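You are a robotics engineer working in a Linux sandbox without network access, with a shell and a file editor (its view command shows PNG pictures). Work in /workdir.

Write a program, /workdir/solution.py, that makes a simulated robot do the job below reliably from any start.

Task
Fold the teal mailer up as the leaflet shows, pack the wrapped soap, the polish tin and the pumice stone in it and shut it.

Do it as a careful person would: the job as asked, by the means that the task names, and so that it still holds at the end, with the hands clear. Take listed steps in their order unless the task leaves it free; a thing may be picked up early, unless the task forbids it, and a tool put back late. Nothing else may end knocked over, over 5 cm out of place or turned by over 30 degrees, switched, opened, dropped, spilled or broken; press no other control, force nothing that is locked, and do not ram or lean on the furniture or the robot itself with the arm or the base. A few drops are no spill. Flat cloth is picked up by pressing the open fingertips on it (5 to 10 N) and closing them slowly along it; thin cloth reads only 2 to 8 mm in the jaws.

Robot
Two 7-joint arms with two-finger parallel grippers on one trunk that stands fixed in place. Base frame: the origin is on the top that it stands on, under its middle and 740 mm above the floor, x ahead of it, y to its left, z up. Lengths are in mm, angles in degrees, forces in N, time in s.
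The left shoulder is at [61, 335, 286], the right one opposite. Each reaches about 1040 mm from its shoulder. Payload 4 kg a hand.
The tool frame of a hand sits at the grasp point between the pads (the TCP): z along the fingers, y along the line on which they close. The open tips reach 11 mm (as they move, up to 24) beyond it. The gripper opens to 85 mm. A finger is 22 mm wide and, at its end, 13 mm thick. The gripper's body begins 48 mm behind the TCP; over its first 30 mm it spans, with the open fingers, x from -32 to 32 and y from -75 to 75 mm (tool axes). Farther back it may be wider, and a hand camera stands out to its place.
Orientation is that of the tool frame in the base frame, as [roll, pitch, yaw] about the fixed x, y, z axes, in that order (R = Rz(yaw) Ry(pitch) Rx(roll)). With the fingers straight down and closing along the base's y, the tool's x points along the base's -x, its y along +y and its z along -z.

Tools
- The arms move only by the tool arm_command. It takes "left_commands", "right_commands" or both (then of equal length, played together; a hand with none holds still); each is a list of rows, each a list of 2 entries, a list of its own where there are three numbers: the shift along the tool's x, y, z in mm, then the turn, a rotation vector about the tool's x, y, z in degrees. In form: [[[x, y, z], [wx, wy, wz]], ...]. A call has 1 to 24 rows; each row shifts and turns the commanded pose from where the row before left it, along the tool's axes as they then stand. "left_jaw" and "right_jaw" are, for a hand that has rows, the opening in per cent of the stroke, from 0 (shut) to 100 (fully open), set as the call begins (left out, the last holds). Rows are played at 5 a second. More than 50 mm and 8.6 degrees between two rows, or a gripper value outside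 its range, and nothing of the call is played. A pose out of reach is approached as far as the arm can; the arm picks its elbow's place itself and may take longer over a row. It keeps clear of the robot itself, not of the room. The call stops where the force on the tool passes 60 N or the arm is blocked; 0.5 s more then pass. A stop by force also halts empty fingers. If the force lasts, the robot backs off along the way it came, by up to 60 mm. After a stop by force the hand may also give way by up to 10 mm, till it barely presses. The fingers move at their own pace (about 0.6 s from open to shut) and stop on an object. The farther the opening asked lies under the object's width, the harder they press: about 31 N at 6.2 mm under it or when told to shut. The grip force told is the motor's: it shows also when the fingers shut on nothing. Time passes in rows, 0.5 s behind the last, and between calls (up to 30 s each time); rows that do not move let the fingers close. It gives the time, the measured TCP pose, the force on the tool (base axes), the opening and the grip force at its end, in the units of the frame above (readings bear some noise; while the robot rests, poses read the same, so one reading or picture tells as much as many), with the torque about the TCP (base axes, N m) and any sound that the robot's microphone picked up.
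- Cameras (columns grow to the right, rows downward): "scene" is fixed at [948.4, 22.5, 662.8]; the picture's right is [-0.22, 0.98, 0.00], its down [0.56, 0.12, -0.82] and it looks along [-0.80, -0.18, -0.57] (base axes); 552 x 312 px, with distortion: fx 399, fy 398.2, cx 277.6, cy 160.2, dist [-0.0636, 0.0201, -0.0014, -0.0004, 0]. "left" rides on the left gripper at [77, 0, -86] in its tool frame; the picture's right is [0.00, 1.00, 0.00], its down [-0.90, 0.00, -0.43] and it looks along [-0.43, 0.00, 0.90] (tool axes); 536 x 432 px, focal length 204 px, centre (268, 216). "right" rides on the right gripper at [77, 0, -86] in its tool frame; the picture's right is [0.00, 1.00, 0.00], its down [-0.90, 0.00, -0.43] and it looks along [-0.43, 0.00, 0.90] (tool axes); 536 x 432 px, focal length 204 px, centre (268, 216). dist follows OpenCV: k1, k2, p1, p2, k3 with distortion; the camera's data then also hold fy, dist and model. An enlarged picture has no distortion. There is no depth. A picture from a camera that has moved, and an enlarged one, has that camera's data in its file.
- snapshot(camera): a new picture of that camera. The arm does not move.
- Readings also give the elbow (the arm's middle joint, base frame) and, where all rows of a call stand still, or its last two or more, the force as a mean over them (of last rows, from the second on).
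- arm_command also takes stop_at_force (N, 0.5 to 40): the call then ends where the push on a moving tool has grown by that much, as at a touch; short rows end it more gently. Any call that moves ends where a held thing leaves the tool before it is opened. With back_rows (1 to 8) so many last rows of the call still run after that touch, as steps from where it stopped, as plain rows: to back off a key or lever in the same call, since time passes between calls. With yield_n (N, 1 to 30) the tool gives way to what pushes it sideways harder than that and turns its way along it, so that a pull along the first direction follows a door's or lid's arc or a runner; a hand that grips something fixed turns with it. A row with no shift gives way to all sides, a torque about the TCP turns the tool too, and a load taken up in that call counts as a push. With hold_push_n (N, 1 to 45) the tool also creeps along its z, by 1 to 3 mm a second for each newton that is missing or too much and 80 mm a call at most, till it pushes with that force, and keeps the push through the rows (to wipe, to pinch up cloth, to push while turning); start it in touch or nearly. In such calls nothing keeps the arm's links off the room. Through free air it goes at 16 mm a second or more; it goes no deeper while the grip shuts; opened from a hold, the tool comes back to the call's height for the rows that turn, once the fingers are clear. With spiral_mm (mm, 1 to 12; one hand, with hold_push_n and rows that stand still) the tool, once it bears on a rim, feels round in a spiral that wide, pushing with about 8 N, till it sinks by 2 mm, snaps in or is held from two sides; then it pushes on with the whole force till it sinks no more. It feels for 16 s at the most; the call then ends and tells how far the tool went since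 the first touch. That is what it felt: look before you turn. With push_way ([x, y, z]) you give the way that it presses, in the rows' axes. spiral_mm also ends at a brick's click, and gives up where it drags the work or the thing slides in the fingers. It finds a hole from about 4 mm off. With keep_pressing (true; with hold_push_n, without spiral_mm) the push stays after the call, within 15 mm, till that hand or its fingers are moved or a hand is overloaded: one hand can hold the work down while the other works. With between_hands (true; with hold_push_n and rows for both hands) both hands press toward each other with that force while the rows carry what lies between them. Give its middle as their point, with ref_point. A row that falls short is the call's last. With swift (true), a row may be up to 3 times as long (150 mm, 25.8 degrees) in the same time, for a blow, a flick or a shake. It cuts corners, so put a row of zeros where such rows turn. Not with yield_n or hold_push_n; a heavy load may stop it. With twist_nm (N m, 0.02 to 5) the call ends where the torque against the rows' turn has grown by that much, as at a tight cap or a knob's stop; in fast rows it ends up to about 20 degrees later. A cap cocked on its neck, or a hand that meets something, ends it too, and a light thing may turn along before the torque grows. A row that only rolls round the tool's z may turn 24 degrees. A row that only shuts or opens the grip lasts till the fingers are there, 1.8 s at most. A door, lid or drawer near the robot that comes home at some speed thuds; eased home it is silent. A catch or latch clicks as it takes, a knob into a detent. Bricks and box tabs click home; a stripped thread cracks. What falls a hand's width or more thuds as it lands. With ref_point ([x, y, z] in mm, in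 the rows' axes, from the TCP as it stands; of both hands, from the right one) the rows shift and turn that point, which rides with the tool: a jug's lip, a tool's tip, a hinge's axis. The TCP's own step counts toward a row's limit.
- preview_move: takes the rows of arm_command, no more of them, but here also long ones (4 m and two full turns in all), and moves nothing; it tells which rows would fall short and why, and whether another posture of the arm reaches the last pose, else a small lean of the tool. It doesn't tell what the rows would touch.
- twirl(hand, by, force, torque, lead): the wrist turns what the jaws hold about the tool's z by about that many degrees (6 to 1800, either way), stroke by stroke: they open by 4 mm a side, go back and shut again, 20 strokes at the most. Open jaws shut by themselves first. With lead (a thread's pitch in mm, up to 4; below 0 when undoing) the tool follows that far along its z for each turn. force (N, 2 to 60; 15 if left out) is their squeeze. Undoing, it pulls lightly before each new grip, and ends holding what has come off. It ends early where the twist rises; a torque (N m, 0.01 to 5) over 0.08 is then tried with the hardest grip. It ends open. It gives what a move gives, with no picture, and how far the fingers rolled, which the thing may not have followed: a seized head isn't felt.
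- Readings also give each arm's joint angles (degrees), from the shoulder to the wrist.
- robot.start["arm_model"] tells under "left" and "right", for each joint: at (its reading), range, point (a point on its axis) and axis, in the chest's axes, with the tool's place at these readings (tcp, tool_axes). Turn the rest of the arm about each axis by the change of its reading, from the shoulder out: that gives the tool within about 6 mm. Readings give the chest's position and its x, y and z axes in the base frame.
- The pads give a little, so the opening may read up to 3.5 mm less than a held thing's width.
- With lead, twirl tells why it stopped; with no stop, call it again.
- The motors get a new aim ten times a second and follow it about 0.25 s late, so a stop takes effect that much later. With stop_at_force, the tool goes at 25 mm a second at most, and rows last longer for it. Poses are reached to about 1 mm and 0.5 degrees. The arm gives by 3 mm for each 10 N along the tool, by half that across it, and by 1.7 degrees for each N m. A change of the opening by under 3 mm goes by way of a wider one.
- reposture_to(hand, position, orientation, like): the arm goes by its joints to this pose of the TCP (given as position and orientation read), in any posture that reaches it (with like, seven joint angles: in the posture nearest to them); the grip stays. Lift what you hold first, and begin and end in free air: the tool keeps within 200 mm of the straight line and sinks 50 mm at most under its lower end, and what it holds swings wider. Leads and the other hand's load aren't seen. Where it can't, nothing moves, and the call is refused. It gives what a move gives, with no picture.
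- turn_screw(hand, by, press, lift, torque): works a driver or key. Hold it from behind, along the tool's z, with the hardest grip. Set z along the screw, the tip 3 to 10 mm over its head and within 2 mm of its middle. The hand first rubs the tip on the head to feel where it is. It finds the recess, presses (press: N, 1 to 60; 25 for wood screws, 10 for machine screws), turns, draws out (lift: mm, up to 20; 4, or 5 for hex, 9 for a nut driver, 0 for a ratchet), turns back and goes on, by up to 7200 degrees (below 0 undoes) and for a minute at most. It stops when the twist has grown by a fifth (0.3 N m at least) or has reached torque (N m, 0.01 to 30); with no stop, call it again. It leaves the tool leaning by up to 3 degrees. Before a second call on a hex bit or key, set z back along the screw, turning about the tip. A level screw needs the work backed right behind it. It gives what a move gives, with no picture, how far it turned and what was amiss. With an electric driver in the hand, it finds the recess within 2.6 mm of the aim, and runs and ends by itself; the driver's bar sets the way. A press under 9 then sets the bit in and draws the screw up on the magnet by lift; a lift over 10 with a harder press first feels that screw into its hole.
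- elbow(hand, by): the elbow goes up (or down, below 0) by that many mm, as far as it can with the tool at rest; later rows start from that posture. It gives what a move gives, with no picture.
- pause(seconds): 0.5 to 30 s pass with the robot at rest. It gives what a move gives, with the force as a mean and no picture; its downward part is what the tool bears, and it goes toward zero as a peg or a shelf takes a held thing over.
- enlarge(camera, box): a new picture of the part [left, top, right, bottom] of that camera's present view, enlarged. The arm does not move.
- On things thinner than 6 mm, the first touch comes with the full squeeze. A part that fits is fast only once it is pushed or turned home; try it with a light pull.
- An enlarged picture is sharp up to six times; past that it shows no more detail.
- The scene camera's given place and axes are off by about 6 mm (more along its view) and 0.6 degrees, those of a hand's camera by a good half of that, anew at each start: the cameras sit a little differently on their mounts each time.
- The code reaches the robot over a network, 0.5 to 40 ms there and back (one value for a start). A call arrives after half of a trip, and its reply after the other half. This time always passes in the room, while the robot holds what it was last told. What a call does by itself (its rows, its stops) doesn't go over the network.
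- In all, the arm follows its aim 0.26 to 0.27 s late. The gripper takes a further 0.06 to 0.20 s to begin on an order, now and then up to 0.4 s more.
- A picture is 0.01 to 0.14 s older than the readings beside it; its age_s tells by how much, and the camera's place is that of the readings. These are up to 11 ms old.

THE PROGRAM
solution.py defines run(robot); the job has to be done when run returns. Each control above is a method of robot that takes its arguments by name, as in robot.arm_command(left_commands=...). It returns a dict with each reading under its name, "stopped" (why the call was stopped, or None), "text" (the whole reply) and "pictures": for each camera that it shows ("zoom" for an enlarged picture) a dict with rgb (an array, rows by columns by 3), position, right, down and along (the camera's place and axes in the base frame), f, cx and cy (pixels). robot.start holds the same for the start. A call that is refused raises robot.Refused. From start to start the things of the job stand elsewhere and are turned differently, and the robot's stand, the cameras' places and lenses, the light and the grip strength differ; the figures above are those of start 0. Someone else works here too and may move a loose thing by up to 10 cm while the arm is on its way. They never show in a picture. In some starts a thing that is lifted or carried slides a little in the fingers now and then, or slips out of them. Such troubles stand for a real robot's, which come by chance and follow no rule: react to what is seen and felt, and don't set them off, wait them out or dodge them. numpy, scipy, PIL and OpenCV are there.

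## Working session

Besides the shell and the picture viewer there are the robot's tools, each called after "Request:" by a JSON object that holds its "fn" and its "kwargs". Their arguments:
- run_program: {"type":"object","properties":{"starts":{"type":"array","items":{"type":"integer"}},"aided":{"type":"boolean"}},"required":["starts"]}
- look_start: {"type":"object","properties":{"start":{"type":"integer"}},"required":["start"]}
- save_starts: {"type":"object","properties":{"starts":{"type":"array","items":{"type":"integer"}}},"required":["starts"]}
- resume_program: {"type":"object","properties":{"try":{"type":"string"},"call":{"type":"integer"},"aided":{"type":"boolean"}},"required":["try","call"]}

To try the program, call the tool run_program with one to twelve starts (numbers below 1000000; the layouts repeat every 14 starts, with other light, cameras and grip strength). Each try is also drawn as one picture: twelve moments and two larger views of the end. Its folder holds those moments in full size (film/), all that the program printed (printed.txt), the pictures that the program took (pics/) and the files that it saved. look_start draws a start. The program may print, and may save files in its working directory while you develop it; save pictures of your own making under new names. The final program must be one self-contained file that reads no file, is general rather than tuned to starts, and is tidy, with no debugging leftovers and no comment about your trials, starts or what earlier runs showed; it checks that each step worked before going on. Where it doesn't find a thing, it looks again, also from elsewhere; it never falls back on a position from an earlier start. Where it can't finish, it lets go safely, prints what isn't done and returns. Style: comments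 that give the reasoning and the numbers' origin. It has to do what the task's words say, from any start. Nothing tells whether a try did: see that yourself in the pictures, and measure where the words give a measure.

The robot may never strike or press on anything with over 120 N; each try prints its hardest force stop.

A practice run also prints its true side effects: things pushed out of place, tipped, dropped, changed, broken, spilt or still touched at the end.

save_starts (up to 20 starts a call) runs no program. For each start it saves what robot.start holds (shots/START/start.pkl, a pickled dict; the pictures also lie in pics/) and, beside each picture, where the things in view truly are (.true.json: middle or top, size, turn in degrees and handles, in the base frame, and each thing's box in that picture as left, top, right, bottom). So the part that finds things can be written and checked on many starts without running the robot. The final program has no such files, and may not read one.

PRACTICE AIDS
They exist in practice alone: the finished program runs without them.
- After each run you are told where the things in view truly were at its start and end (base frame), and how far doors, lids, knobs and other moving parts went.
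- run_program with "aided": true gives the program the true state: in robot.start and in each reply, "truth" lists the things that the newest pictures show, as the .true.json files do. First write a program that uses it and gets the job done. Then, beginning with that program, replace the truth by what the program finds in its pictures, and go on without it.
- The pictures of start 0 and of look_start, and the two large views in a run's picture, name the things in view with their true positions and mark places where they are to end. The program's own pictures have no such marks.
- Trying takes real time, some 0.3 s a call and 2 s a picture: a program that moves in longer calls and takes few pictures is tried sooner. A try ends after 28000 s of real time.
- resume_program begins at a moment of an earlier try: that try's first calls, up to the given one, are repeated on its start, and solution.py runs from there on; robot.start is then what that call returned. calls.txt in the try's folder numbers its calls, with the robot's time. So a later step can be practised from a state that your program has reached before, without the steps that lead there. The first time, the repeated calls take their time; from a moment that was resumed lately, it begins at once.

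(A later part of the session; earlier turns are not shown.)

Request:
{"fn": "run_program", "kwargs": {"starts": [36,32,3], "aided": true}}

```text
start 36: the program ran to its end; ended at 1184 s after 945 calls; force stops 0; side effects: none; picture: runs/070_start36/film.png
truly, at the start (base frame, mm): teal mailer middle [213.0, -69.0, 2.0], turned 106.0 degrees; wrapped soap middle [300.0, 222.0, 9.0], turned -36.0 degrees; teal mailer inside top [209.0, -70.0, 3.0], turned 106.0 degrees; polish tin middle [181.0, 285.0, 9.0], turned 132.0 degrees; pumice stone middle [47.0, 163.0, 9.0], turned -20.0 degrees; teal mailer front wall middle [296.0, -44.0, 2.0], turned to 0.0 degrees (shut 90.0, open 0.0); teal mailer right front ear middle [260.0, 75.0, 2.0], turned to -0.0 degrees (shut 90.0, open 0.0); teal mailer left front ear middle [330.0, -164.0, 2.0], turned to -0.0 degrees (shut 90.0, open 0.0); brass thumb nut middle [295.0, 515.0, 18.0], turned 90.0 degrees; teal mailer right outer wall middle [175.0, 60.0, 2.0], turned to -0.0 degrees (shut 90.0, open 0.0); teal mailer right wall top middle [166.0, 93.0, 2.0], turned to 0.0 degrees (shut 90.0, open 0.0); terminal cap middle [295.0, 395.0, 13.0], turned 90.0 degrees; teal mailer left outer wall middle [251.0, -197.0, 2.0], turned to -0.0 degrees (shut 90.0, open 0.0); teal mailer right inner wall middle [157.0, 125.0, 2.0], turned to 0.0 degrees (shut 90.0, open 0.0); teal mailer left wall top middle [260.0, -230.0, 2.0], turned to 0.0 degrees (shut 90.0, open 0.0); teal mailer back wall middle [129.0, -93.0, 2.0], turned to -0.0 degrees (shut 90.0, open 0.0)
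truly, at the end (base frame, mm): ball finial middle [298.0, -438.0, 17.0], turned 90.0 degrees; tall peg middle [225.0, -438.0, 59.0], turned 90.0 degrees; ball finial middle [298.0, -498.0, 17.0], turned 90.0 degrees; tall peg middle [225.0, -495.0, 59.0], turned 90.0 degrees; terminal cap middle [295.0, 395.0, 13.0], turned 90.0 degrees; terminal cap middle [295.0, 450.0, 13.0], turned 90.0 degrees; tall peg middle [160.0, -438.0, 59.0], turned 90.0 degrees; clamp bar middle [232.0, 423.0, 14.0], turned 90.0 degrees; brass thumb nut middle [295.0, 515.0, 18.0], turned 90.0 degrees; tall peg middle [160.0, -495.0, 59.0], turned 90.0 degrees; heating element middle [155.0, 395.0, 68.0], turned 90.0 degrees; teal mailer right wall top middle [230.0, 123.0, 63.0], turned to 86.5 degrees (shut 90.0, open 0.0); heating element middle [155.0, 460.0, 68.0], turned 90.0 degrees; teal mailer right outer wall middle [229.0, 126.0, 32.0], turned to 89.6 degrees (shut 90.0, open 0.0); teal mailer right inner wall middle [231.0, 119.0, 33.0], turned to 92.8 degrees (shut 90.0, open 0.0); teal mailer front wall middle [311.0, 41.0, 32.0], turned to 89.1 degrees (shut 90.0, open 0.0)
truly, parts that move: teal mailer front wall turns from 90 (shut) to 0 (open) degrees: 0 at the start, 0 to 150.1 on the way, 89.1 at the end; teal mailer right front ear turns from 90 (shut) to 0 (open) degrees: -0 at the start, -40.9 to 163.5 on the way, 89.5 at the end; teal mailer left front ear turns from 90 (shut) to 0 (open) degrees: -0 at the start, -40.9 to 166.2 on the way, 89.7 at the end; teal mailer right outer wall turns from 90 (shut) to 0 (open) degrees: -0 at the start, -0.1 to 90.5 on the way, 89.6 at the end; teal mailer right wall top turns from 90 (shut) to 0 (open) degrees: 0 at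 the start, -0.2 to 90.7 on the way, 86.5 at the end; teal mailer left outer wall turns from 90 (shut) to 0 (open) degrees: -0 at the start, -0.4 to 90.5 on the way, 89.6 at the end; teal mailer right inner wall turns from 90 (shut) to 0 (open) degrees: 0 at the start, 0 to 121 on the way, 92.8 at the end; teal mailer left wall top turns from 90 (shut) to 0 (open) degrees: 0 at the start, 0 to 92 on the way, 87.1 at the end
Could not fold the second back ear: it did not hold
Could not pack the wrapped soap: stopped in row 4 (right hand): the held thing left the tool; the commanded pose is now the measured one
Could not pack the polish tin: the polish tin is not between the fingers
calls 945 pics 189 t 1184 cpu 97

start 32: the program ran to its end; ended at 894 s after 701 calls; force stops 0; side effects: none; picture: runs/070_start32/film.png
truly, at the start (base frame, mm): teal mailer middle [242.0, -51.0, 2.0], turned 87.0 degrees; wrapped soap middle [254.0, 326.0, 9.0], turned -8.0 degrees; teal mailer inside top [238.0, -51.0, 3.0], turned 87.0 degrees; polish tin middle [112.0, 192.0, 9.0], turned 178.0 degrees; pumice stone middle [16.0, 200.0, 9.0], turned -90.0 degrees; teal mailer right front ear middle [334.0, 69.0, 2.0], turned to -0.0 degrees (shut 90.0, open 0.0); brass thumb nut middle [345.0, 565.0, 18.0], turned 90.0 degrees; teal mailer front wall middle [329.0, -56.0, 2.0], turned to 0.0 degrees (shut 90.0, open 0.0); terminal cap middle [345.0, 500.0, 13.0], turned 90.0 degrees; teal mailer right outer wall middle [249.0, 83.0, 2.0], turned to -0.0 degrees (shut 90.0, open 0.0); teal mailer right wall top middle [250.0, 116.0, 2.0], turned to 0.0 degrees (shut 90.0, open 0.0); terminal cap middle [345.0, 445.0, 13.0], turned 90.0 degrees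; teal mailer right inner wall middle [252.0, 150.0, 2.0], turned to 0.0 degrees (shut 90.0, open 0.0); anode seal middle [280.0, 565.0, 16.0], turned 90.0 degrees; heater flange middle [285.0, 695.0, 94.0], turned 90.0 degrees; clamp bar middle [282.0, 473.0, 14.0], turned 90.0 degrees
truly, at the end (base frame, mm): tall peg middle [275.0, -445.0, 59.0], turned 90.0 degrees; tall peg middle [275.0, -388.0, 59.0], turned 90.0 degrees; ball finial middle [348.0, -448.0, 17.0], turned 90.0 degrees; ball finial middle [348.0, -388.0, 17.0], turned 90.0 degrees; terminal cap middle [345.0, 445.0, 13.0], turned 90.0 degrees; tall peg middle [210.0, -445.0, 59.0], turned 90.0 degrees; tall peg middle [210.0, -388.0, 59.0], turned 90.0 degrees; terminal cap middle [345.0, 500.0, 13.0], turned 90.0 degrees; heating element middle [205.0, 445.0, 68.0], turned 90.0 degrees; clamp bar middle [282.0, 473.0, 14.0], turned 90.0 degrees; teal mailer right wall top middle [282.0, 122.0, 63.0], turned to 87.1 degrees (shut 90.0, open 0.0); teal mailer right outer wall middle [282.0, 125.0, 32.0], turned to 89.6 degrees (shut 90.0, open 0.0); heating element middle [205.0, 510.0, 68.0], turned 90.0 degrees; teal mailer right inner wall middle [282.0, 118.0, 33.0], turned to 92.2 degrees (shut 90.0, open 0.0); brass thumb nut middle [345.0, 565.0, 18.0], turned 90.0 degrees; drainer frame middle [275.0, -650.0, 20.0], turned 90.0 degrees
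truly, parts that move: teal mailer right front ear turns from 90 (shut) to 0 (open) degrees: -0 at the start, -57.3 to 160.3 on the way, 89.5 at the end; teal mailer front wall turns from 90 (shut) to 0 (open) degrees: 0 at the start, 0 to 154.5 on the way, 89.1 at the end; teal mailer right outer wall turns from 90 (shut) to 0 (open) degrees: -0 at the start, -0.1 to 90.4 on the way, 89.6 at the end; teal mailer right wall top turns from 90 (shut) to 0 (open) degrees: 0 at the start, -0.6 to 90.5 on the way, 87.1 at the end; teal mailer right inner wall turns from 90 (shut) to 0 (open) degrees: 0 at the start, 0 to 123.4 on the way, 92.2 at the end; teal mailer left front ear turns from 90 (shut) to 0 (open) degrees: -0 at the start, -57.3 to 164.7 on the way, 89.6 at the end; teal mailer left inner wall turns from 90 (shut) to 0 (open) degrees: 0 at the start, 0 to 109.6 on the way, 98.2 at the end; teal mailer left wall top turns from 90 (shut) to 0 (open) degrees: 0 at the start, -0.1 to 91.7 on the way, 81 at the end
calls 701 pics 142 t 894 cpu 65

start 3: the program ran to its end; ended at 970 s after 753 calls; force stops 0; side effects: none; picture: runs/070_start3/film.png
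truly, at the start (base frame, mm): teal mailer middle [266.0, -64.0, 2.0], turned 79.0 degrees; wrapped soap middle [292.0, 239.0, 9.0], turned -12.0 degrees; teal mailer inside top [263.0, -63.0, 3.0], turned 79.0 degrees; polish tin middle [206.0, 323.0, 9.0], turned -16.0 degrees; pumice stone middle [157.0, 201.0, 9.0], turned 19.0 degrees; teal mailer right front ear middle [375.0, 42.0, 2.0], turned to -0.0 degrees (shut 90.0, open 0.0); teal mailer front wall middle [352.0, -81.0, 2.0], turned to -0.0 degrees (shut 90.0, open 0.0); teal mailer right outer wall middle [292.0, 67.0, 2.0], turned to 0.0 degrees (shut 90.0, open 0.0); teal mailer right wall top middle [299.0, 100.0, 2.0], turned to 0.0 degrees (shut 90.0, open 0.0); teal mailer right inner wall middle [306.0, 133.0, 2.0], turned to 0.0 degrees (shut 90.0, open 0.0); teal mailer right back ear middle [207.0, 75.0, 2.0], turned to 0.0 degrees (shut 90.0, open 0.0); teal mailer back wall middle [181.0, -47.0, 2.0], turned to -0.0 degrees (shut 90.0, open 0.0); teal mailer left front ear middle [326.0, -203.0, 2.0], turned to -0.0 degrees (shut 90.0, open 0.0); terminal cap middle [295.0, 395.0, 13.0], turned 90.0 degrees; teal mailer left outer wall middle [240.0, -196.0, 2.0], turned to -0.0 degrees (shut 90.0, open 0.0); terminal cap middle [295.0, 450.0, 13.0], turned 90.0 degrees
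truly, at the end (base frame, mm): ball finial middle [298.0, -438.0, 17.0], turned 90.0 degrees; tall peg middle [225.0, -438.0, 59.0], turned 90.0 degrees; teal mailer left wall top middle [276.0, -125.0, 63.0], turned to 81.4 degrees (shut 90.0, open 0.0); ball finial middle [298.0, -498.0, 17.0], turned 90.0 degrees; tall peg middle [225.0, -495.0, 59.0], turned 90.0 degrees; teal mailer left front ear middle [308.0, -125.0, 31.0], turned to 89.6 degrees (shut 90.0, open 0.0); teal mailer left outer wall middle [276.0, -129.0, 32.0], turned to 89.6 degrees (shut 90.0, open 0.0); teal mailer left inner wall middle [276.0, -121.0, 34.0], turned to 97.8 degrees (shut 90.0, open 0.0); teal mailer left lid wing middle [275.0, -114.0, 38.0], turned to 96.7 degrees (shut 90.0, open 0.0); tall peg middle [160.0, -438.0, 59.0], turned 90.0 degrees; teal mailer right wall top middle [272.0, 75.0, 63.0], turned to 79.6 degrees (shut 90.0, open 0.0); tall peg middle [160.0, -495.0, 59.0], turned 90.0 degrees; teal mailer right outer wall middle [272.0, 78.0, 32.0], turned to 89.6 degrees (shut 90.0, open 0.0); teal mailer right inner wall middle [272.0, 71.0, 34.0], turned to 99.6 degrees (shut 90.0, open 0.0); teal mailer front wall middle [331.0, -24.0, 32.0], turned to 89.2 degrees (shut 90.0, open 0.0); teal mailer tuck flap middle [328.0, -24.0, 31.0], turned to 88.4 degrees (shut 90.0, open 0.0)
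truly, parts that move: teal mailer right front ear turns from 90 (shut) to 0 (open) degrees: -0 at the start, -49.1 to 165.7 on the way, 89.5 at the end; teal mailer front wall turns from 90 (shut) to 0 (open) degrees: -0 at the start, -0 to 152.2 on the way, 89.2 at the end; teal mailer right outer wall turns from 90 (shut) to 0 (open) degrees: 0 at the start, 0 to 90.5 on the way, 89.6 at the end; teal mailer right wall top turns from 90 (shut) to 0 (open) degrees: 0 at the start, -0.4 to 81.7 on the way, 79.6 at the end; teal mailer right inner wall turns from 90 (shut) to 0 (open) degrees: 0 at the start, 0 to 111.4 on the way, 99.6 at the end; teal mailer right back ear turns from 90 (shut) to 0 (open) degrees: 0 at the start, -45.3 to 163.8 on the way, 89.9 at the end; teal mailer back wall turns from 90 (shut) to 0 (open) degrees: -0 at the start, -0 to 152.6 on the way, 91.2 at the end; teal mailer left front ear turns from 90 (shut) to 0 (open) degrees: -0 at the start, -49.1 to 168.6 on the way, 89.6 at the end
Could not lift the front wall: it did not hold
calls 753 pics 151 t 970 cpu 64
```

```bash
cd /workdir && ./sm 070_start36 070_start32 070_start3; cat /tmp/simA.txt /tmp/simB.txt | cut -c1-170
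```

```text
## 070_start36
10 fold the second back ear :: FAILED it did not hold
13 pack the wrapped soap :: FAILED stopped in row 4 (right hand): the held thing left the tool; the commanded pose is now the measured one
16 pack the polish tin :: FAILED the polish tin is not between the fingers
   packed (' soap', [52.0, 11.0], [12.0], -269) ('h tin', [-50.0, 5.0], [12.0], -11) ('stone', [2.0, 7.0], [12.0], -90)
## 070_start32
   packed (' soap', [52.0, 6.0], [12.0], -90) ('h tin', [-51.0, -3.0], [12.0], -236) ('stone', [5.0, 9.0], [12.0], -88)
## 070_start3
2 lift the front wall :: FAILED it did not hold
   packed (' soap', [53.0, 3.0], [12.0], 89) ('h tin', [-53.0, -2.0], [12.0], -12) ('stone', [-1.0, 1.0], [12.0], -90)
== layout 0 [ 136. -167.   48.]
  lift the front wall    1.21 r 4s carryL(0.2)->[181, -212, 48]
  fold the front wall    1.68 r 9s  soap->[158, 230] carryL(0.2)->[196, -137, 48]
  raise the back wall    1.18 r 15s h tin->[86, 182] carryL(0.7)->[266, -198, 15] carryR(0.2)->[195, -195, -15]
  fold the back wall     0.72 l 2s carryR(-0.1)->[236, -100, -15]
  ld the first front ear 0.10 r 2s carryL(0.0)->[251, -47, -15]
  old the first back ear 1.84 r 10s carryL(-0.2)->[243, -74, -15]
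  ll the first side wall 1.25 r 2s carryL(0.0)->[277, -40, -15]
  d the second front ear 0.10 r 4s carryL(0.2)->[268, -30, 105]
  fold the first wing    1.54 l 2s
  fold the second wing   0.72 l 2s carryL(0.2)->[277, -40, 30]
  shut the lid           0.45 l 2s carryR(0.0)->[250, -12, -15]
  cpu 60 robot 674
== layout 6 [ 164. -127.   28.]
  lift the front wall    1.27 r 7s  soap->[326, 110] carryL(0.2)->[209, -142, 28]
  fold the front wall    1.56 r 2s
  raise the back wall    1.67 r 23s carryL(1.8)->[94, -199, -15] carryL(0.5)->[191, -194, -15]
  fold the back wall     0.92 l 2s carryR(0.0)->[241, -109, 0]
  ld the first front ear 0.10 r 2s carryL(0.0)->[247, -12, -15]
  old the first back ear 1.74 r 9s carryL(-0.2)->[223, -90, -15]
  ll the first side wall 1.44 r 3s carryL(0.0)->[257, -56, 0]
  d the second front ear 0.11 r 2s carryL(0.0)->[248, -47, 105]
  ld the second back ear 1.32 r 3s
  pack the wrapped soap  1.48 l 0s
  fold the first wing    1.99 l 3s
  fold the second wing   0.46 l 2s carryR(0.2)->[284, -49, 30]
  shut the lid           0.43 l 2s carryR(0.1)->[256, -21, -15]
  cpu 61 robot 600
== layout 7 [ 166. -194.   46.]
  lift the front wall    0.93 r 4s carryL(0.2)->[196, -194, 46]
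  fold the front wall    2.14 r 6s carryL(0.2)->[226, -179, 46]
Could not raise the back wall: the left hand finds no free place
  raise the back wall    3.97 r 10s
  raise the back wall    0.78 r 16s  soap->[134, 206] stone->[-58, -250] carryR(0.2)->[244, -143, 0]
  fold the back wall     0.76 l 1s carryR(-0.1)->[243, -107, 0]
  ld the first front ear 0.14 r 4s carryL(0.0)->[259, -55, -15]
  old the first back ear 1.71 r 9s carryL(-0.2)->[225, -89, -15]
  ll the first side wall 1.47 r 2s carryL(0.0)->[259, -55, 0]
  d the second front ear 0.10 r 2s carryL(0.0)->[249, -46, 105]
  ld the second back ear 1.32 r 6s
Could not pack the pumice stone: the left hand finds no way
  pack the pumice stone  1.32 l 1s
  fold the first wing    2.02 l 4s
  fold the second wing   0.46 l 2s carryR(0.2)->[285, -47, 30]
  shut the lid           0.46 l 2s carryR(0.0)->[257, -20, -15]
  cpu 77 robot 668
== layout 1 [217. -78.  75.]
  lift the front wall    2.68 r 4s
  raise the back wall    0.76 r 5s carryR(0.2)->[327, -144, 90]
  fold the back wall     0.77 l 2s carryR(0.1)->[262, -144, 60]
  ld the first front ear 0.35 l 2s carryL(0.2)->[262, -144, 90]
  ll the first side wall 1.03 l 2s carryR(0.0)->[275, -120, 90]
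  d the second front ear 0.10 r 4s carryL(0.0)->[249, -24, 105]
  ld the second back ear 1.32 r 5s
  pack the polish tin    1.75 r 0s
  fold the first wing    0.62 l 5s carryR(0.2)->[249, -96, 75]
  fold the second wing   0.59 l 4s carryR(0.2)->[223, -120, 30]
  fold the tuck flap     0.61 l 4s carryR(0.1)->[223, 48, 30]
  shut the lid           0.41 r 1s carryR(0.2)->[223, 48, 45]
  cpu 47 robot 589
== layout 3 [266. -64.  79.]
  lift the front wall    3.79 r 4s
  raise the back wall    0.76 r 6s carryR(0.2)->[331, -144, 90]
  fold the back wall     0.54 l 2s carryR(0.0)->[279, -144, 75]
  ld the first front ear 0.10 l 2s carryR(0.0)->[279, -144, 90]
  d the second front ear 0.10 r 6s carryL(0.0)->[253, -48, 105]
  ld the second back ear 1.32 r 8s
  pack the polish tin    0.41 r 2s h tin->[254, 254]
  fold the first wing    0.60 l 5s carryR(0.2)->[253, -48, 75]
  fold the second wing   0.82 r 5s carryR(0.1)->[253, 24, 105]
  cpu 54 robot 557
== layout 4 [242. -51.  87.]
  lift the front wall    3.52 r 5s
  raise the back wall    0.81 r 8s carryR(0.2)->[308, -48, 135]
  fold the back wall     0.43 l 2s carryR(-0.1)->[295, -96, 135]
  ld the first front ear 0.10 l 2s carryR(0.0)->[282, -96, 120]
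  old the first back ear 1.23 l 13s carryR(-0.2)->[282, -96, 90]
  ld the second back ear 1.22 r 22s carryL(-0.2)->[282, 24, 105]
  fold the first wing    1.35 l 4s
  cpu 66 robot 524
== layout 8 [213. -69. 106.]
  lift the front wall    2.64 l 4s
  fold the front wall    1.75 r 4s
  raise the back wall    0.77 r 7s carryR(0.2)->[323, -144, 90]
  fold the back wall     0.74 l 2s carryR(-0.1)->[245, -168, 45]
  ld the first front ear 0.35 l 3s carryL(0.2)->[258, -144, 90]
  ll the first side wall 1.08 l 3s carryR(0.0)->[271, -120, 90]
  d the second front ear 0.10 r 5s carryL(0.0)->[245, -24, 105]
  ld the second back ear 1.32 r 7s
  fold the first wing    0.62 l 6s carryR(0.2)->[245, -96, 75]
  fold the second wing   0.59 l 4s carryR(0.2)->[219, -120, 30]
  fold the tuck flap     0.61 l 3s carryR(0.1)->[219, 48, 30]
  shut the lid           0.40 r 1s carryR(0.2)->[219, 72, 45]
  cpu 57 robot 588
== layout 2 [ 203. -387.   98.]
  lift the front wall    2.00 l 2s
  fold the front wall    1.36 l 1s
  raise the back wall    3.37 r 20s  soap->[-34, -610] h tin->[86, -610] stone->[86, -610] carryL(0.2)->[315, -195, 75]
  fold the back wall     1.81 l 2s carryR(0.0)->[315, -195, 90]
  ld the first front ear 0.25 l 1s carryR(0.0)->[276, -194, 90]
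  old the first back ear 1.43 l 5s carryR(-0.2)->[288, -315, 90]
  ll the first side wall 1.08 l 6s carryR(0.2)->[302, -267, 90] carryR(-0.2)->[289, -195, 90] carryR(0.0)->[288, -315, 90]
  ld the second back ear 1.43 r 3s
  pack the wrapped soap  0.28 r 1s carryL(0.0)->[277, -170, 90]
  pack the polish tin    0.45 r 0s carryR(0.2)->[277, -122, 90]
  fold the second wing   0.83 l 2s carryL(0.2)->[212, -146, 30]
  fold the tuck flap     0.86 r 3s carryR(0.1)->[238, -146, 60]
  shut the lid           0.40 l 2s carryL(0.2)->[238, -98, 120]
  cpu 51 robot 710
== layout 13 [ 270. -368.   89.]
      !! slack left -11 let_go 1240
  lift the front wall    1.54 r 5s carryL(0.5)->[225, -413, 89]
Could not raise the back wall: the left hand finds no way
  raise the back wall    2.40 r 34s stone->[-58, -586]  soap->[62, -634] h tin->[-34, -658] carryL(0.4)->[293, -219, 60]
Could not raise the back wall: the left hand finds no way
  raise the back wall    2.45 r 3s
Could not raise the back wall: the left hand finds no way
  raise the back wall    2.69 r 3s
Could not raise the back wall: the left hand finds no way
  raise the back wall    2.83 r 4s
  cpu 51 robot 186
== layout 5 [237.  23.  84.]
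  lift the front wall    3.79 l 3s
  raise the back wall    0.58 r 5s carryR(0.0)->[296, 0, 30]
  ld the first front ear 0.40 l 2s carryL(0.2)->[296, 0, 75]
  ld the second back ear 1.22 r 14s carryL(-0.2)->[296, 24, 105]
  pack the pumice stone  0.00 r 1s stone->[254, 302]
  cpu 39 robot 540
== layout 9 [245. -46.  99.]
  lift the front wall    2.69 r 3s
  raise the back wall    0.76 r 4s carryR(0.2)->[326, -144, 90]
  fold the back wall     0.77 l 2s carryR(-0.1)->[235, -192, 45]
  ld the first front ear 0.35 l 2s carryL(0.2)->[261, -144, 90]
  ll the first side wall 1.03 l 3s carryR(0.0)->[274, -120, 90]
  d the second front ear 0.10 r 7s carryL(0.0)->[248, -24, 105]
  ld the second back ear 1.32 r 5s
  fold the first wing    0.62 l 4s carryR(0.2)->[248, -96, 75]
  fold the second wing   0.59 l 5s carryR(0.2)->[222, -120, 30]
  fold the tuck flap     0.61 l 3s carryR(0.1)->[222, 48, 30]
  shut the lid           0.40 r 1s carryR(0.2)->[222, 72, 45]
  cpu 44 robot 572
== layout 10 [224. -33. 100.]
  lift the front wall    3.16 l 5s
  fold the front wall    1.63 l 2s
  raise the back wall    0.76 r 5s carryR(0.2)->[327, -144, 90]
  fold the back wall     0.63 l 2s carryR(-0.1)->[249, -168, 45]
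  ld the first front ear 0.35 l 2s carryL(0.2)->[262, -144, 90]
  ll the first side wall 1.03 l 3s carryR(0.0)->[275, -120, 90]
  d the second front ear 0.10 r 5s carryL(0.0)->[249, -24, 105]
  ld the second back ear 1.32 r 6s
  fold the first wing    0.62 l 4s carryR(0.2)->[249, -96, 75]
  fold the second wing   0.59 l 3s carryR(0.2)->[223, -120, 30]
  fold the tuck flap     0.61 l 3s carryR(0.1)->[223, 48, 30]
  shut the lid           0.41 r 1s carryR(0.2)->[223, 48, 45]
  cpu 46 robot 578
== layout 11 [257.  -1. 102.]
  lift the front wall    2.68 l 4s
  raise the back wall    0.56 r 8s carryR(0.2)->[309, -48, 135]
  fold the back wall     0.43 l 1s carryR(-0.1)->[296, -96, 135]
  ld the first front ear 0.10 l 1s carryR(0.0)->[283, -96, 120]
  old the first back ear 1.23 l 17s carryR(-0.2)->[283, -96, 90]
  ld the second back ear 1.22 r 22s carryL(-0.2)->[283, 24, 105]
  pack the polish tin    2.38 r 0s
  fold the first wing    0.34 l 4s carryR(0.0)->[296, -48, 75]
  fold the second wing   0.46 l 5s carryR(0.2)->[257, -144, 30]
  fold the tuck flap     0.54 l 5s carryR(0.1)->[257, 72, 30]
  cpu 78 robot 561
== layout 12 [185. -98.  95.]
  lift the front wall    3.78 r 5s
  fold the front wall    1.36 r 3s
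  raise the back wall    0.76 r 5s carryR(0.2)->[324, -141, 91]
  fold the back wall     0.83 l 2s carryR(0.0)->[297, -45, 91]
  ld the first front ear 0.10 l 1s carryR(0.0)->[271, -46, 91]
  old the first back ear 1.24 l 10s carryR(-0.2)->[272, -118, 91]
  d the second front ear 0.10 r 6s carryL(0.0)->[245, -22, 106]
  ld the second back ear 1.32 r 8s
  fold the first wing    0.62 l 7s carryR(0.2)->[246, -94, 76]
  fold the second wing   0.62 l 4s carryR(0.2)->[220, -118, 31]
  fold the tuck flap     0.61 l 4s carryR(0.1)->[218, 50, 31]
  shut the lid           0.40 r 2s carryR(0.2)->[218, 74, 46]
  cpu 63 robot 572
```

View /workdir/runs/070_start36/film.png

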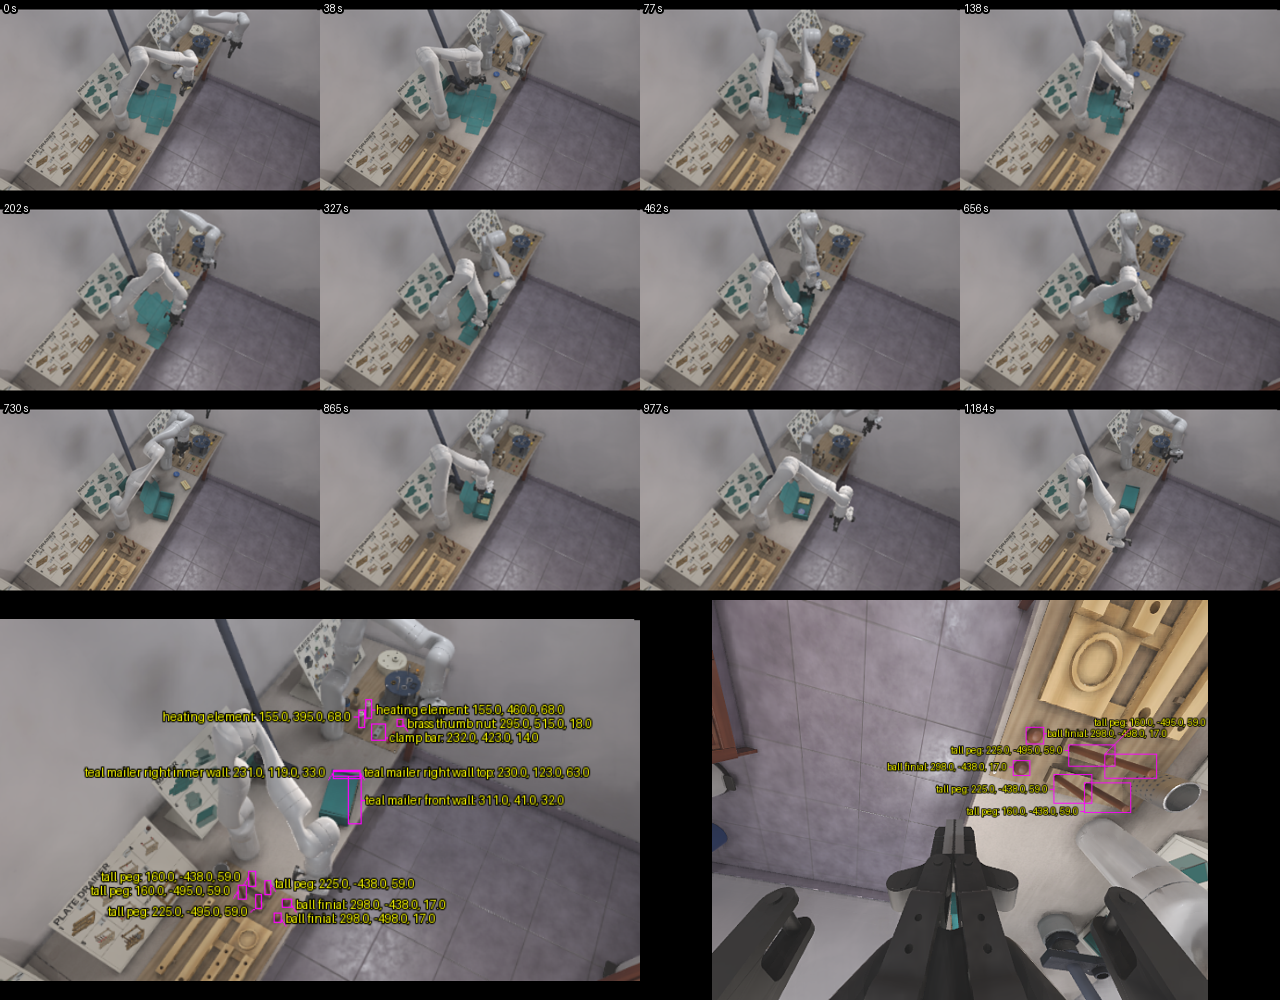

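```bash
cd /workdir && W=200 ./lg 070_start36 10 | head -40; W=200 ./lg 070_start36 13 | head -50
```

```text
=== 10 fold the second back ear call 352 t 483 cpu 36
 plan 1.31 at [247.8 -51.8 105.3] stay right [las=15 tur=45 sid=30 ahe=40 for=10] hold [u=100.3 v=-20 cam=-90 for=0 sid=0] 5.3s
353 490s bear L[102,-22,25] F[1,1,16] w9.7 [2,-2],-0.3 
 look#358 [236.6 -36.7 106.5] [-15,-8],-1.5 share 0.52 lfe=93/92 bw=88/84 lbe=-19/-20 l=-30/-31 0.4s
 plan 1.60 at [236.6 -36.7 106.5] stay right [las=15 tur=45 sid=30 ahe=40 for=10] hold [u=100.3 v=-20 cam=-90 for=0 sid=0] 7.6s
 look#363 [234.3 -31.4 106.7] [-21,-9],-1.7 share 0.50 lfe=93/92 bw=87/84 lbe=-20/-20 l=-29/-31 0.4s
364 510s ease (lF[0,0,12]) R[-142,38,17] F[0,0,0] w0.1 [-21,-9],-1.7 lbe=98 
365 514s ease (lF[-1,0,14]) R[-65,33,17] F[1,-2,0] w0.1 [-20,-7],-2.7 lbe=172 l=-32 
366 517s fold_ear L[78,-32,24] F[0,-1,14] w9.7 R[-65,34,17] F[0,-1,0] w0.1 [-20,-7],-2.7 
367 519s fold_ear (lF[0,-1,13]) R[-132,23,78] F[0,-1,0] w0.1 [-21,-8],-1.7 lbe=97 
 look#369 [245.3 -48.4 105.4] [-1,-2],-0.4 share 0.80 lfe=93/92 bw=86/84 lbe=60/97 l=-32/-32 0.2s
FAILED it did not hold
370 520s withdraw (lF[0,-1,12]) R[-113,26,77] F[1,-1,0] w0.1 [-1,-2],-0.4 
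371 523s withdraw (lF[0,0,15]) R[-115,13,135] F[-1,-1,0] w0.1 [-2,-3],-0.4 
372 524s bear L[100,-24,24] F[0,0,3] w9.7 [0,-3],-0.4 
373 525s bear L[100,-24,24] F[0,0,1] w9.7 [0,-3],-0.4 
374 526s let_go L[100,-24,26] F[0,-1,0] w44.3 [0,-3],-0.4 rwt=88 
375 527s let_go L[100,-25,87] F[-1,0,0] w44.3 [0,-3],-0.4 
384 elbow left [69,19,17,83,-5,79,-62] 
393 elbow left [66,20,-22,82,7,79,61] 
401 elbow right [32,5,-15,100,1,75,-66] 
407 elbow right [37,14,-30,102,7,66,-8] 
412 elbow right [36,8,-47,99,6,76,58] 
 look#414 [246.5 -48.5 105. ] [0,-2],-0.0 share 0.70 lfe=93/92 bw=85/84 lbe=61/97 l=-31/-32 4.7s
=== 13 pack the wrapped soap call 488 t 660 cpu 61
 plan 0.28 at [244.8 -52. 104.8] stay right [lea=(0,0) tur=-90] hold [None] 0.0s
489 662s let_go L[100,-25,27] F[1,-1,-1] w44.5 [-1,-2],-0.8 
490 663s let_go L[100,-24,87] F[0,0,-1] w44.5 [-1,-2],-0.8 
493 elbow left [-13,12,39,102,-8,68,70] 
496 elbow left [-13,12,39,102,-8,68,70] 
 see wrapped soap [301. 220. 145.] true [300.0,222.0,9.0] -36.0
504 678s pick R[249,-122,43] F[0,-1,0] w67.2 [-1,-2],-0.8 
 see wrapped soap [301. 220. 145.] true [300.0,222.0,9.0] -36.0
507 679s pick R[249,-122,30] F[0,1,-2] w67.2 [-1,-2],-0.8 
508 681s pick R[249,-122,9] F[0,1,1] w67.2 [-1,-2],-0.8 
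509 683s pick R[249,-122,5] F[0,0,0] w50.0 [-1,-2],-0.8 
510 685s pick R[250,-122,41] F[0,1,0] w0.2 [-1,-2],-0.8 STOP stopped in row 4 (right hand): the held thing left the tool 
FAILED stopped in row 4 (right hand): the held thing left the tool
511 686s withdraw L[602,-239,248] F[1,-1,0] w44.5 [-1,-2],-0.8 
512 688s withdraw R[249,-124,18] F[1,0,1] w0.2 [-1,-2],-0.8 STOP stopped in row 5 (right hand): the force on the tool changed by as much as was asked; the commanded pose now lies on the row's line,as 
513 691s withdraw R[248,-124,78] F[1,0,0] w0.2 [-1,-2],-0.8 
518 elbow right [62,12,-16,101,4,68,57] 
522 elbow left [19,-2,13,107,0,75,-62] 
539 elbow left [-9,11,26,102,-5,68,66] 
556 elbow right [66,43,-22,43,15,95,65] 
 see wrapped soap [297.2 219.9 146. ] true [298.0,221.0,9.0] -34.0
566 elbow left [-108,-20,-154,81,-8,80,-57] 
567 reposture_to left [52,19,-7,82,2,79,-70] 
583 elbow left [37,11,26,102,-5,68,66] 
588 elbow right [57,4,12,101,-1,75,-63] 
597 elbow right [64,4,-14,100,1,75,63] 
 look#599 [241.1 -53.4 104.2] [0,-6],-0.2 share 0.66 bw=89/84 l=-35/-32 4.6s
```

```bash
cd /workdir && W=200 ./lg 070_start36 16 | head -40;  W=200 ./lg 070_start3 2 | head -40
```

```text
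=== 16 pack the polish tin call 647 t 834 cpu 71
 plan 1.04 at [237.1 -53. 104.6] stay right [lea=(0,0) tur=-90] hold [None] 0.3s
652 elbow left [-58,31,29,75,-15,78,72] 
656 elbow right [85,53,14,59,-12,70,-132] 
 see polish tin [181. 285. 0.] true [181.0,285.0,9.0] 132.0
659 851s pick R[343,-31,45] F[0,0,0] w71.2 [-1,-8],-0.6 
 see polish tin [180. 284. 0.] true [181.0,285.0,9.0] 132.0
662 852s pick R[343,-29,33] F[0,0,0] w71.2 [-1,-8],-0.6 
663 854s pick R[342,-29,10] F[0,0,-2] w71.2 [-1,-8],-0.6 
664 856s pick R[342,-29,6] F[1,-1,1] w52.5 [-1,-8],-0.6 
665 857s pick R[342,-29,46] F[0,-1,-1] w52.5 [-1,-8],-0.6 
667 860s travel R[-4,5,108] F[0,0,1] w0.0 [-1,-8],-0.6 : thud STOP stopped in row 12 (right hand): the held thing left the tool 
FAILED the polish tin is not between the fingers
671 862s withdraw L[859,-177,251] F[-1,0,1] w58.4 [-1,-8],-0.6 
672 862s withdraw R[-23,5,90] F[-1,1,0] w0.0 [-1,-8],-0.6 
673 865s withdraw R[-24,5,151] F[-1,1,-1] w0.0 [-1,-8],-0.6 
681 elbow left [33,26,-36,76,15,83,-81] 
686 elbow left [51,32,-26,75,14,76,-11] 
691 elbow left [65,24,-20,76,8,81,62] 
708 elbow right [48,6,-25,100,3,75,61] 
 see polish tin [210.4 83.6 0. ] true [211.0,84.0,9.0] 173.0
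731 elbow left [37,11,26,102,-5,68,66] 
744 elbow right [63,4,-16,101,1,75,63] 
 look#746 [240.3 -53.3 104.3] [0,-5],-0.3 share 0.63 bw=88/84 l=-34/-32 6.3s
=== 2 lift the front wall call 47 t 39 cpu 4
 plan 3.93 at [265.9 -63.9 78.9] stay right [u=-40 cam=0 sid=0 for=5] hold [u=45 v=29 cam=0 for=0 sid=0] 3.2s
52 elbow right [28,29,22,76,-11,77,69] 
 look#59 [267.4 -62.9 78.9] [-1,1],0.1 share 0.92 0.1s
60 58s take L[45,31,3] F[1,0,0] w0.0 [-1,1],0.1 
61 59s bear L[45,31,3] F[4,4,20] w0.0 [-1,1],0.1 
62 60s bear L[45,31,2] F[6,5,34] w0.0 [-1,1],0.1 
63 61s bear L[45,30,2] F[7,5,40] w0.0 [-1,1],0.1 
64 61s bear L[45,30,2] F[9,8,45] w0.0 [-1,1],0.1 
69 elbow right [41,35,13,118,-20,33,66] 
 look#71 [267.5 -63.6 78.9] [0,0],0.1 share 0.90 0.1s
72 67s fold_front (lF[8,8,45]) R[-38,-99,1] F[-1,0,3] w48.2 [0,0],0.1 
73 68s bite (lF[8,8,45]) R[-38,-99,1] F[0,-1,2] w48.2 [0,0],0.1 
74 70s bite (lF[8,8,45]) R[-38,-91,0] F[0,-9,1] w49.9 [-1,0],0.1 
75 71s bite (lF[9,7,45]) R[-38,-91,1] F[-2,-12,1] w49.9 [-1,0],0.1 
76 72s fold_front (lF[2,1,3]) R[-38,-90,2] F[0,0,0] w47.3 [-1,2],-0.9 STOP stopped in row 3 (right hand): the held thing left the tool 
77 74s fold_front L[46,31,2] F[9,8,46] w0.0 OFF[0,1,18]M[0.28,0.14,0.02] left joints allow a turn about the tool's z of: [360.0,-100.0] [-1,2],-0.9 
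78 78s fold_front (lF[9,8,46]) R[-40,-74,36] F[0,1,0] w47.3 [-1,2],-0.9 fw=4 
79 80s fold_front (lF[9,7,47]) R[-39,-97,9] F[0,0,0] w47.3 [-1,2],-0.9 
80 84s fold_front (lF[9,7,47]) R[-40,-57,43] F[0,0,0] w47.3 [-2,2],-0.9 
81 87s fold_front L[45,30,2] F[8,8,47] w0.0 R[-40,-57,43] F[0,0,0] w47.3 [-2,2],-0.9 
82 90s fold_front (lF[9,8,46]) R[-40,-94,81] F[1,-1,-1] w47.3 [-2,2],-0.9 
83 91s let_go L[45,30,29] F[0,0,0] w0.0 [-2,2],-0.9 
 look#85 [265.6 -64.5 78.2] [-1,0],-0.2 share 0.92 fw=2/4 0.1s
FAILED it did not hold
86 94s withdraw L[47,28,88] F[0,1,0] w0.0 [-1,0],-0.2 
87 95s withdraw R[-38,-96,80] F[-1,0,-1] w47.3 [-1,0],-0.2 
88 98s withdraw R[-39,-100,141] F[0,-2,-1] w47.3 [-1,0],-0.2 
92 elbow right [26,12,32,102,-7,68,68] 
100 elbow left [55,28,-19,81,9,73,-7] 
105 elbow left [59,21,-29,81,10,80,59] 
114 elbow right [64,6,23,99,-2,76,-61] 
 look#124 [264.3 -64.4 78.2] [0,-1],-0.2 share 0.97 fw=4/4 3.7s
```

```bash
cd /workdir && ls -t dev | head -30; cat s/eyes.py
```

```text
sim.py
tail.py
st.py
dbg.py
fing.py
w12.pkl
w13.pkl
w10.pkl
w11.pkl
w8.pkl
w9.pkl
w6.pkl
w7.pkl
w4.pkl
w5.pkl
w2.pkl
w3.pkl
w0.pkl
w1.pkl
ed.py
lk.py
world.py
sv.py
v1.py
v4.py
v3.py
v2.py
t24.py
t23.py
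t22.py


# ------------------------------------------------------------------- seeing
class Chart:
    """A grid on the bench."""

    def __init__(self, centre, half, step):
        self.step, self.corner = step, np.array(centre[:2], float) - half
        self.shape = tuple((np.full(2, 2) * half / step + 1).astype(int))
        self.xy = np.stack(np.indices(self.shape), -1) * step + self.corner

    def read(self, values, points):
        i = np.clip(((points[..., :2] - self.corner) / self.step + 0.5).astype(int), 0, np.array(self.shape) - 1)
        return values[i[..., 0], i[..., 1]]


BENCH = Chart((250, 0), (500, 850), 4)  # all that the hands reach


def paint(mask, outlines):
    for corners in outlines:
        if len(corners) > 2:
            cv2.fillConvexPoly(mask, cv2.convexHull(np.clip(8 * corners, -1e5, 1e5).astype(np.int32)), 1, shift=3)
    return mask


def sample(image, pixels):
    """Values at rows of pixels; 0 outside the picture."""
    return cv2.remap(image, np.float32(pixels), None, cv2.INTER_LINEAR) if len(pixels) else np.zeros(pixels.shape[:-1])


class View:
    """A picture. `mount` is how its camera sits other than told: three shifts (mm) and three turns (degrees)."""

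    def __init__(self, camera, picture, mount, robot_parts):
        self.camera, self.mount = camera, mount
        self.position = np.array(picture["position"], float)
        self.axes = np.array([picture["right"], picture["down"], picture["along"]], float)
        self.f = np.array([picture["f"], picture.get("fy") or picture["f"]])
        self.centre = np.array([picture["cx"], picture["cy"]])
        self.rgb = np.array(picture["rgb"], np.float32)
        if picture.get("dist") is not None:
            lens = np.array([[self.f[0], 0, self.centre[0]], [0, self.f[1], self.centre[1]], [0, 0, 1]])
            self.rgb = cv2.undistort(self.rgb, lens, np.array(picture["dist"], float))
        r, g, b = np.moveaxis(cv2.GaussianBlur(self.rgb, (0, 0), 0.7), -1, 0)
        # (g - r) / (g + r) is 0.2 and more on the card, also in shade, and below 0.05 on bench, floor and robot.
        self.green = g - r
        self.teal = (g - r > 0.1 * (g + r) + 2) & (abs(b - g) < 0.17 * g + 3)
        self.tint = np.dstack([np.log((r + 8) / (g + 8)), np.log((b + 8) / (g + 8))])
        robot = paint(np.zeros(g.shape, np.uint8), [self.project(p[self.depth(p) > 15]) for p in robot_parts])
        self.open = np.float32(cv2.dilate(robot, np.ones((9, 9), np.uint8)) == 0)
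        self.open[[0, -1]] = self.open[:, [0, -1]] = 0
        self.vote = np.where(self.teal, 1, -self.open)

    def depth(self, points):
        return (points - self.position) @ self.axes[2]

    def project(self, points):
        d = ((points - self.position) @ self.axes.T - self.mount[:3]) @ Rotation.from_rotvec(self.mount[3:], True).as_matrix()
        return d[..., :2] / np.maximum(d[..., 2:], 1) * self.f + self.centre

    def shadow(self, corners):
        """Which pixels the panels cover."""
        return paint(np.zeros(self.teal.shape, np.uint8), np.split(self.project(np.vstack(corners)), np.cumsum([len(c) for c in corners])))

    def edges(self, rim, corners, reach):
        """Looks for the card's outline up to `reach` mm beside where the model has it.

        Gives the rim points that should show, on which face of the card, the way out in the picture, the
        size of a pixel in mm, and the pixels where the outline is (nan where none was found)."""
        pixels, depth, covered = self.project(rim), self.depth(rim[:, 0]), np.float32(self.shadow(corners))
        out = (pixels[:, 2] - pixels[:, 0])[:, ::-1] * (1, -1)
        out /= size(out)[:, None] + 1e-9
        out *= np.where(sample(covered, pixels[:, :1] + 4 * out[:, None]) < sample(covered, pixels[:, :1] - 4 * out[:, None]), 1, -1)
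        face = (((pixels[:, 1] - pixels[:, 0]) * out).sum(1) > 0).astype(int)
        at = pixels[np.arange(len(rim)), face]
        probes = at[:, None] + np.array([[-3], [2.5], [6]]) * out[:, None]
        index = np.flatnonzero((abs(sample(covered, probes) - (1, 0, 0)).sum(1) < 0.2)
                               & (sample(self.open, probes)[:, 1] > 0.9) & (depth > 40))
        at, out, pixel = at[index], out[index], depth[index] / self.f[0]
        steps = np.arange(-45, 45.1, 0.5)
        line = at[:, None] + steps[:, None] * out[:, None]
        drop = -ndimage.gaussian_filter1d(sample(self.green, line), 2, axis=1, order=1)
        teal, other_stuff = sample(self.vote, line) > 0, sample(self.vote, line) < 0
        away = abs(steps) / np.maximum(2.5, reach / pixel)[:, None]
        score = drop * np.roll(teal, 6, 1) * np.roll(other_stuff, -6, 1) * np.maximum(0, 1 - away ** 2) ** 0.2
        peak = drop * (abs(steps - steps[score.argmax(1), None]) < 1.1)
        peak = np.maximum(0, peak - 0.8 * peak.max(1, keepdims=True)) + 1e-9
        found = at + out * (peak @ steps / peak.sum(1))[:, None]
        found[score.max(1) < 1] = np.nan
        return index, face[index], out, pixel, found


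def shape_of(M, folds):
    """The card's rim points (lower face, upper face, a step along the rim) and its panels' corners, in the base frame."""
    return M.out(np.vstack(folded(RIMS, folds))), [M.out(corners) for corners in folded(CORNERS, folds)]


def search(views, centre, folds, far, turns):
    """The places within `far` mm where the card would lie on most teal, best first."""
    points, chart = card(folds)[::11], Chart(centre, far, 12)
    found = []
    for yaw in turns:
        spots = points @ rot(Z, yaw).T + lifted(chart.xy.reshape(-1, 1, 2), 0)
        score = sum(sample(view.vote, view.project(spots)).mean(1) for view in views)
        found.append((score.max(), Frame(*chart.xy.reshape(-1, 2)[score.argmax()], yaw)))
    return [M for _, M in sorted(found, key=lambda f: -f[0])]


def fit(views, M, folds, doubt, loose=None, mounts=()):
    """Draws the model's outline onto the outline in the pictures.

    `doubt` (mm) and `loose` (degrees for each fold) say how far it may be off; `mounts` are cameras
    to calibrate, each with its tolerances. Gives place, folds and the share of the outline that fits."""
    loose = loose or {}
    first = np.concatenate([[*M.c[:2], M.yaw], [folds.get(name, 0) for name in loose], *[m for m, _ in mounts]])
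    sigma = np.concatenate([[doubt, doubt, doubt / 2], list(loose.values()), *[s for _, s in mounts]])

    def take(x):
        for i, (mount, _) in enumerate(mounts):
            mount[:] = x[3 + len(loose) + 6 * i:][:6]
        return Frame(*x[:3]), {**folds, **dict(zip(loose, x[3:]))}

    def misses(rim, matches):
        return np.concatenate([((view.project(rim[i, face]) - found) * out).sum(1) * pixel
                               for view, (i, face, out, pixel, found) in zip(views, matches)])

    x = first.copy()
    for reach in np.geomspace(max(3 * doubt, 1.5 * max([0, *loose.values()]), 6), 3, 7):
        rim, corners = shape_of(*take(x))
        matches = [view.edges(rim, corners, reach) for view in views]
        miss = misses(rim, matches)
        slopes = np.column_stack([misses(shape_of(*take(x + 0.05 * d))[0], matches) - miss for d in np.eye(len(x))]) / 0.05
        good = np.isfinite(miss)
        # Neighbouring rim points err together, so that each counts like one of 3 mm or 2 pixels.
        noise = np.hypot(3, 2 * np.concatenate([m[3] for m in matches]))[good]
        step = np.zeros(len(x))
        for _ in range(5):
            weight = 1 / noise ** 2 / (1 + ((miss[good] + slopes[good] @ step) / (reach / 2.5)) ** 2)
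            weighted = slopes[good].T * weight
            step = np.linalg.solve(weighted @ slopes[good] + np.diag(sigma ** -2), (first - x) / sigma ** 2 - weighted @ miss[good])
        x += step
    return *take(x), float((abs(miss[good]) < 2.5).sum() / (len(miss) + 10))


def mismatch(views, M, folds):
    """The area (cm2, the mean of the views) where model and teal differ."""
    corners = [M.out(corners) for corners in folded(CORNERS, folds)]
    return np.mean([view.open[view.shadow(corners) != view.teal].sum() * (view.depth(M.c) / view.f[0]) ** 2 for view in views]) / 100


def likeliest(views, M, folds, states, reluctance=0):
    """The folds with that one of some changes which explains the teal best; a large change has to explain more."""
    def cost(state):
        change = sum(abs(angle - folds.get(name, 0)) for name, angle in state.items())
        return mismatch(views, M, {**folds, **state}) + change / 100 + reluctance * bool(state)
    return {**folds, **min(states, key=cost)}


def bench_tint(views, M):
    """The colour that one camera gives the bench: the commonest one round the flat blank."""
    colours = []
    for view in views:
        beside = ndimage.distance_transform_edt(view.shadow(shape_of(M, {})[1]) == 0) * view.depth(M.c) / view.f[0]
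        colours.append(view.tint[(beside > 10) & (beside < 50) & (view.vote < 0)])
    colours = np.vstack(colours)
    tint = np.median(colours, 0)
    for _ in range(3):
        tint = np.median(colours[size(colours - tint) < 0.08], 0)
    return tint


def blend(views, images, chart, z):
    """The mean of images on a level plane, the sharper ones counting more, and where any shows it with under 5 mm a pixel."""
    total, count, points = 0, 0, lifted(chart.xy, z)
    for view, image in zip(views, images):
        pixels, sharpness = view.project(points), view.position[2] * view.f[0] / ((points - view.position) ** 2).sum(2)
        weight = (sample(view.open, pixels) > 0.99) * sharpness ** 2
        total, count = total + weight[..., None] * np.atleast_3d(sample(np.float32(image), pixels)), count + weight
    seen = count > 0.2 ** 2
    return *np.moveaxis(total, 2, 0) / np.where(seen, count, np.inf), seen


def bench_layout(views, tints, M):
    """The bench's near edge (outward normal, distance), and the cells of BENCH that are bare and that are taken."""
    # Shade leaves the bench's tint within 0.04; the neighbours' boards and the room's floor are 0.15 off.
    strange, seen = blend(views, [ramp(size(view.tint - tints[view.camera]), 0.04, 0.12) for view in views], BENCH, 0)
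    blank = paint(np.zeros(BENCH.shape, np.uint8), [(c[:, :2] - BENCH.corner)[:, ::-1] / BENCH.step for c in shape_of(M, {})[1]])
    blank = ndimage.binary_dilation(blank, iterations=3)
    near = seen & ~blank & (size(BENCH.xy - M.c[:2]) < 550)
    places, gain, lines = BENCH.xy[near] - M.c[:2], strange[near] - 0.5, []
    for angle in np.arange(0, 360, 0.5):  # the longest line with bench on this side and other colours beyond
        normal = heading(angle)
        profile = np.cumsum(np.bincount(np.maximum(places @ normal[:2], 0).astype(int), gain, 400)[:400])
        step = (profile[60:] + profile[:-60] - 2 * profile[30:-30]) * (2 - normal @ M.R @ V)
        lines.append((step.max(), normal, M.c @ normal + 30 + step.argmax()))
    _, normal, distance = max(lines, key=lambda line: line[0])
    distance -= 4  # the bench's front face has the colour of its top
    on_bench = BENCH.xy @ normal[:2] < distance - 10
    return normal, distance, on_bench & (blank | seen & (strange < 0.5)), on_bench & ~blank & (strange > 0.7)


# length, width, and the height at which a thing's colour gives its middle from any side; all are 18 mm tall
THINGS = {"wrapped soap": (88, 50, 9), "polish tin": (54, 54, 14), "pumice stone": (80, 36, 10)}


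def likeness(view, name, tints, boxed=False):
    """How much each pixel looks like a thing (cream, blue, or speckled grey), and how much it speaks against an outline of it.

    Glare can wash out these colours, but not the card's: in the mailer, whatever is not teal counts too."""
    red, blue = np.moveaxis(view.tint - tints[view.camera], -1, 0)
    yellowish = ramp(blue, -0.06, -0.14)  # like the soap, and the neighbours' wooden boards
    if name == "wrapped soap":
        like = yellowish * ramp(red + 0.2 * blue, 0.08, 0.03) * ~view.teal
    elif name == "polish tin":
        like = ramp(blue, 0.22, 0.34) * ramp(red, -0.1, -0.2)
    else:
        light = cv2.GaussianBlur(np.log(view.rgb.sum(2) + 30), (0, 0), 0.6)
        speckle = cv2.medianBlur(abs(light - cv2.medianBlur(light, 5)), 5)
        like = ramp(speckle, 0.006, 0.018) * ramp(np.hypot(red, blue), 0.16, 0.1)
    like = np.maximum(like, 0.7 * boxed * ~view.teal)
    return np.dstack([like, np.maximum(like, 0.5 * yellowish)])


def footprint(name, xy):
    """Distance from a thing's outline, for points in its own frame; below 0 inside."""
    length, width, _ = THINGS[name]
    if length == width:
        return size(xy[..., :2]) - width / 2
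    over = abs(xy[..., :2]) - (length / 2, width / 2)
    return size(np.maximum(over, 0)) + np.minimum(over.max(-1), 0)


def outline(name):
    """Points round a thing, in its own frame."""
    length, width, _ = THINGS[name]
    if length == width:
        return np.array([heading(angle)[:2] for angle in range(0, 360, 20)]) * width / 2
    return along_outline(np.array([(-1, -1), (1, -1), (1, 1), (-1, 1)]) * (length / 2, width / 2), 15)


def find(views, looks, name, chart, allowed, above=0):
    """Where a thing's shape is most filled with its look and least ringed by it or by wood. Gives place and score (1 at best)."""
    turns = np.arange(0, 180, 10) if THINGS[name][0] > THINGS[name][1] else np.zeros(1)
    for ring_from in (4, 0):  # first the right spot, then the exact place
        like, unlike, seen = blend(views, looks, chart, THINGS[name][2] + above)
        window, best = Chart((0, 0), 64, chart.step), (-np.inf,)
        barred = 1.0 * ~BENCH.read(allowed, chart.xy)
        for yaw in turns:
            beside, score = footprint(name, window.xy @ rot(Z, yaw)[:2, :2]), -barred
            inside = ramp(beside / chart.step, 0.5, -0.5)
            for image, part in ((like, inside), (-unlike, (1 - inside) * (beside > ring_from - 1) * (beside < ring_from + 14))):
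                total, shown = (cv2.filter2D(np.float32(a), -1, part / part.sum(), borderType=cv2.BORDER_CONSTANT) for a in (image, seen))
                score = score + total / np.maximum(shown, 0.6)
            best = max(best, (score.max(), *chart.xy.reshape(-1, 2)[score.argmax()], yaw))
        chart, turns = Chart(best[1:3], 76, 1), best[3] + (np.arange(-8, 8.1, 1) if len(turns) > 1 else turns)
    return Frame(*best[1:]), best[0]
```

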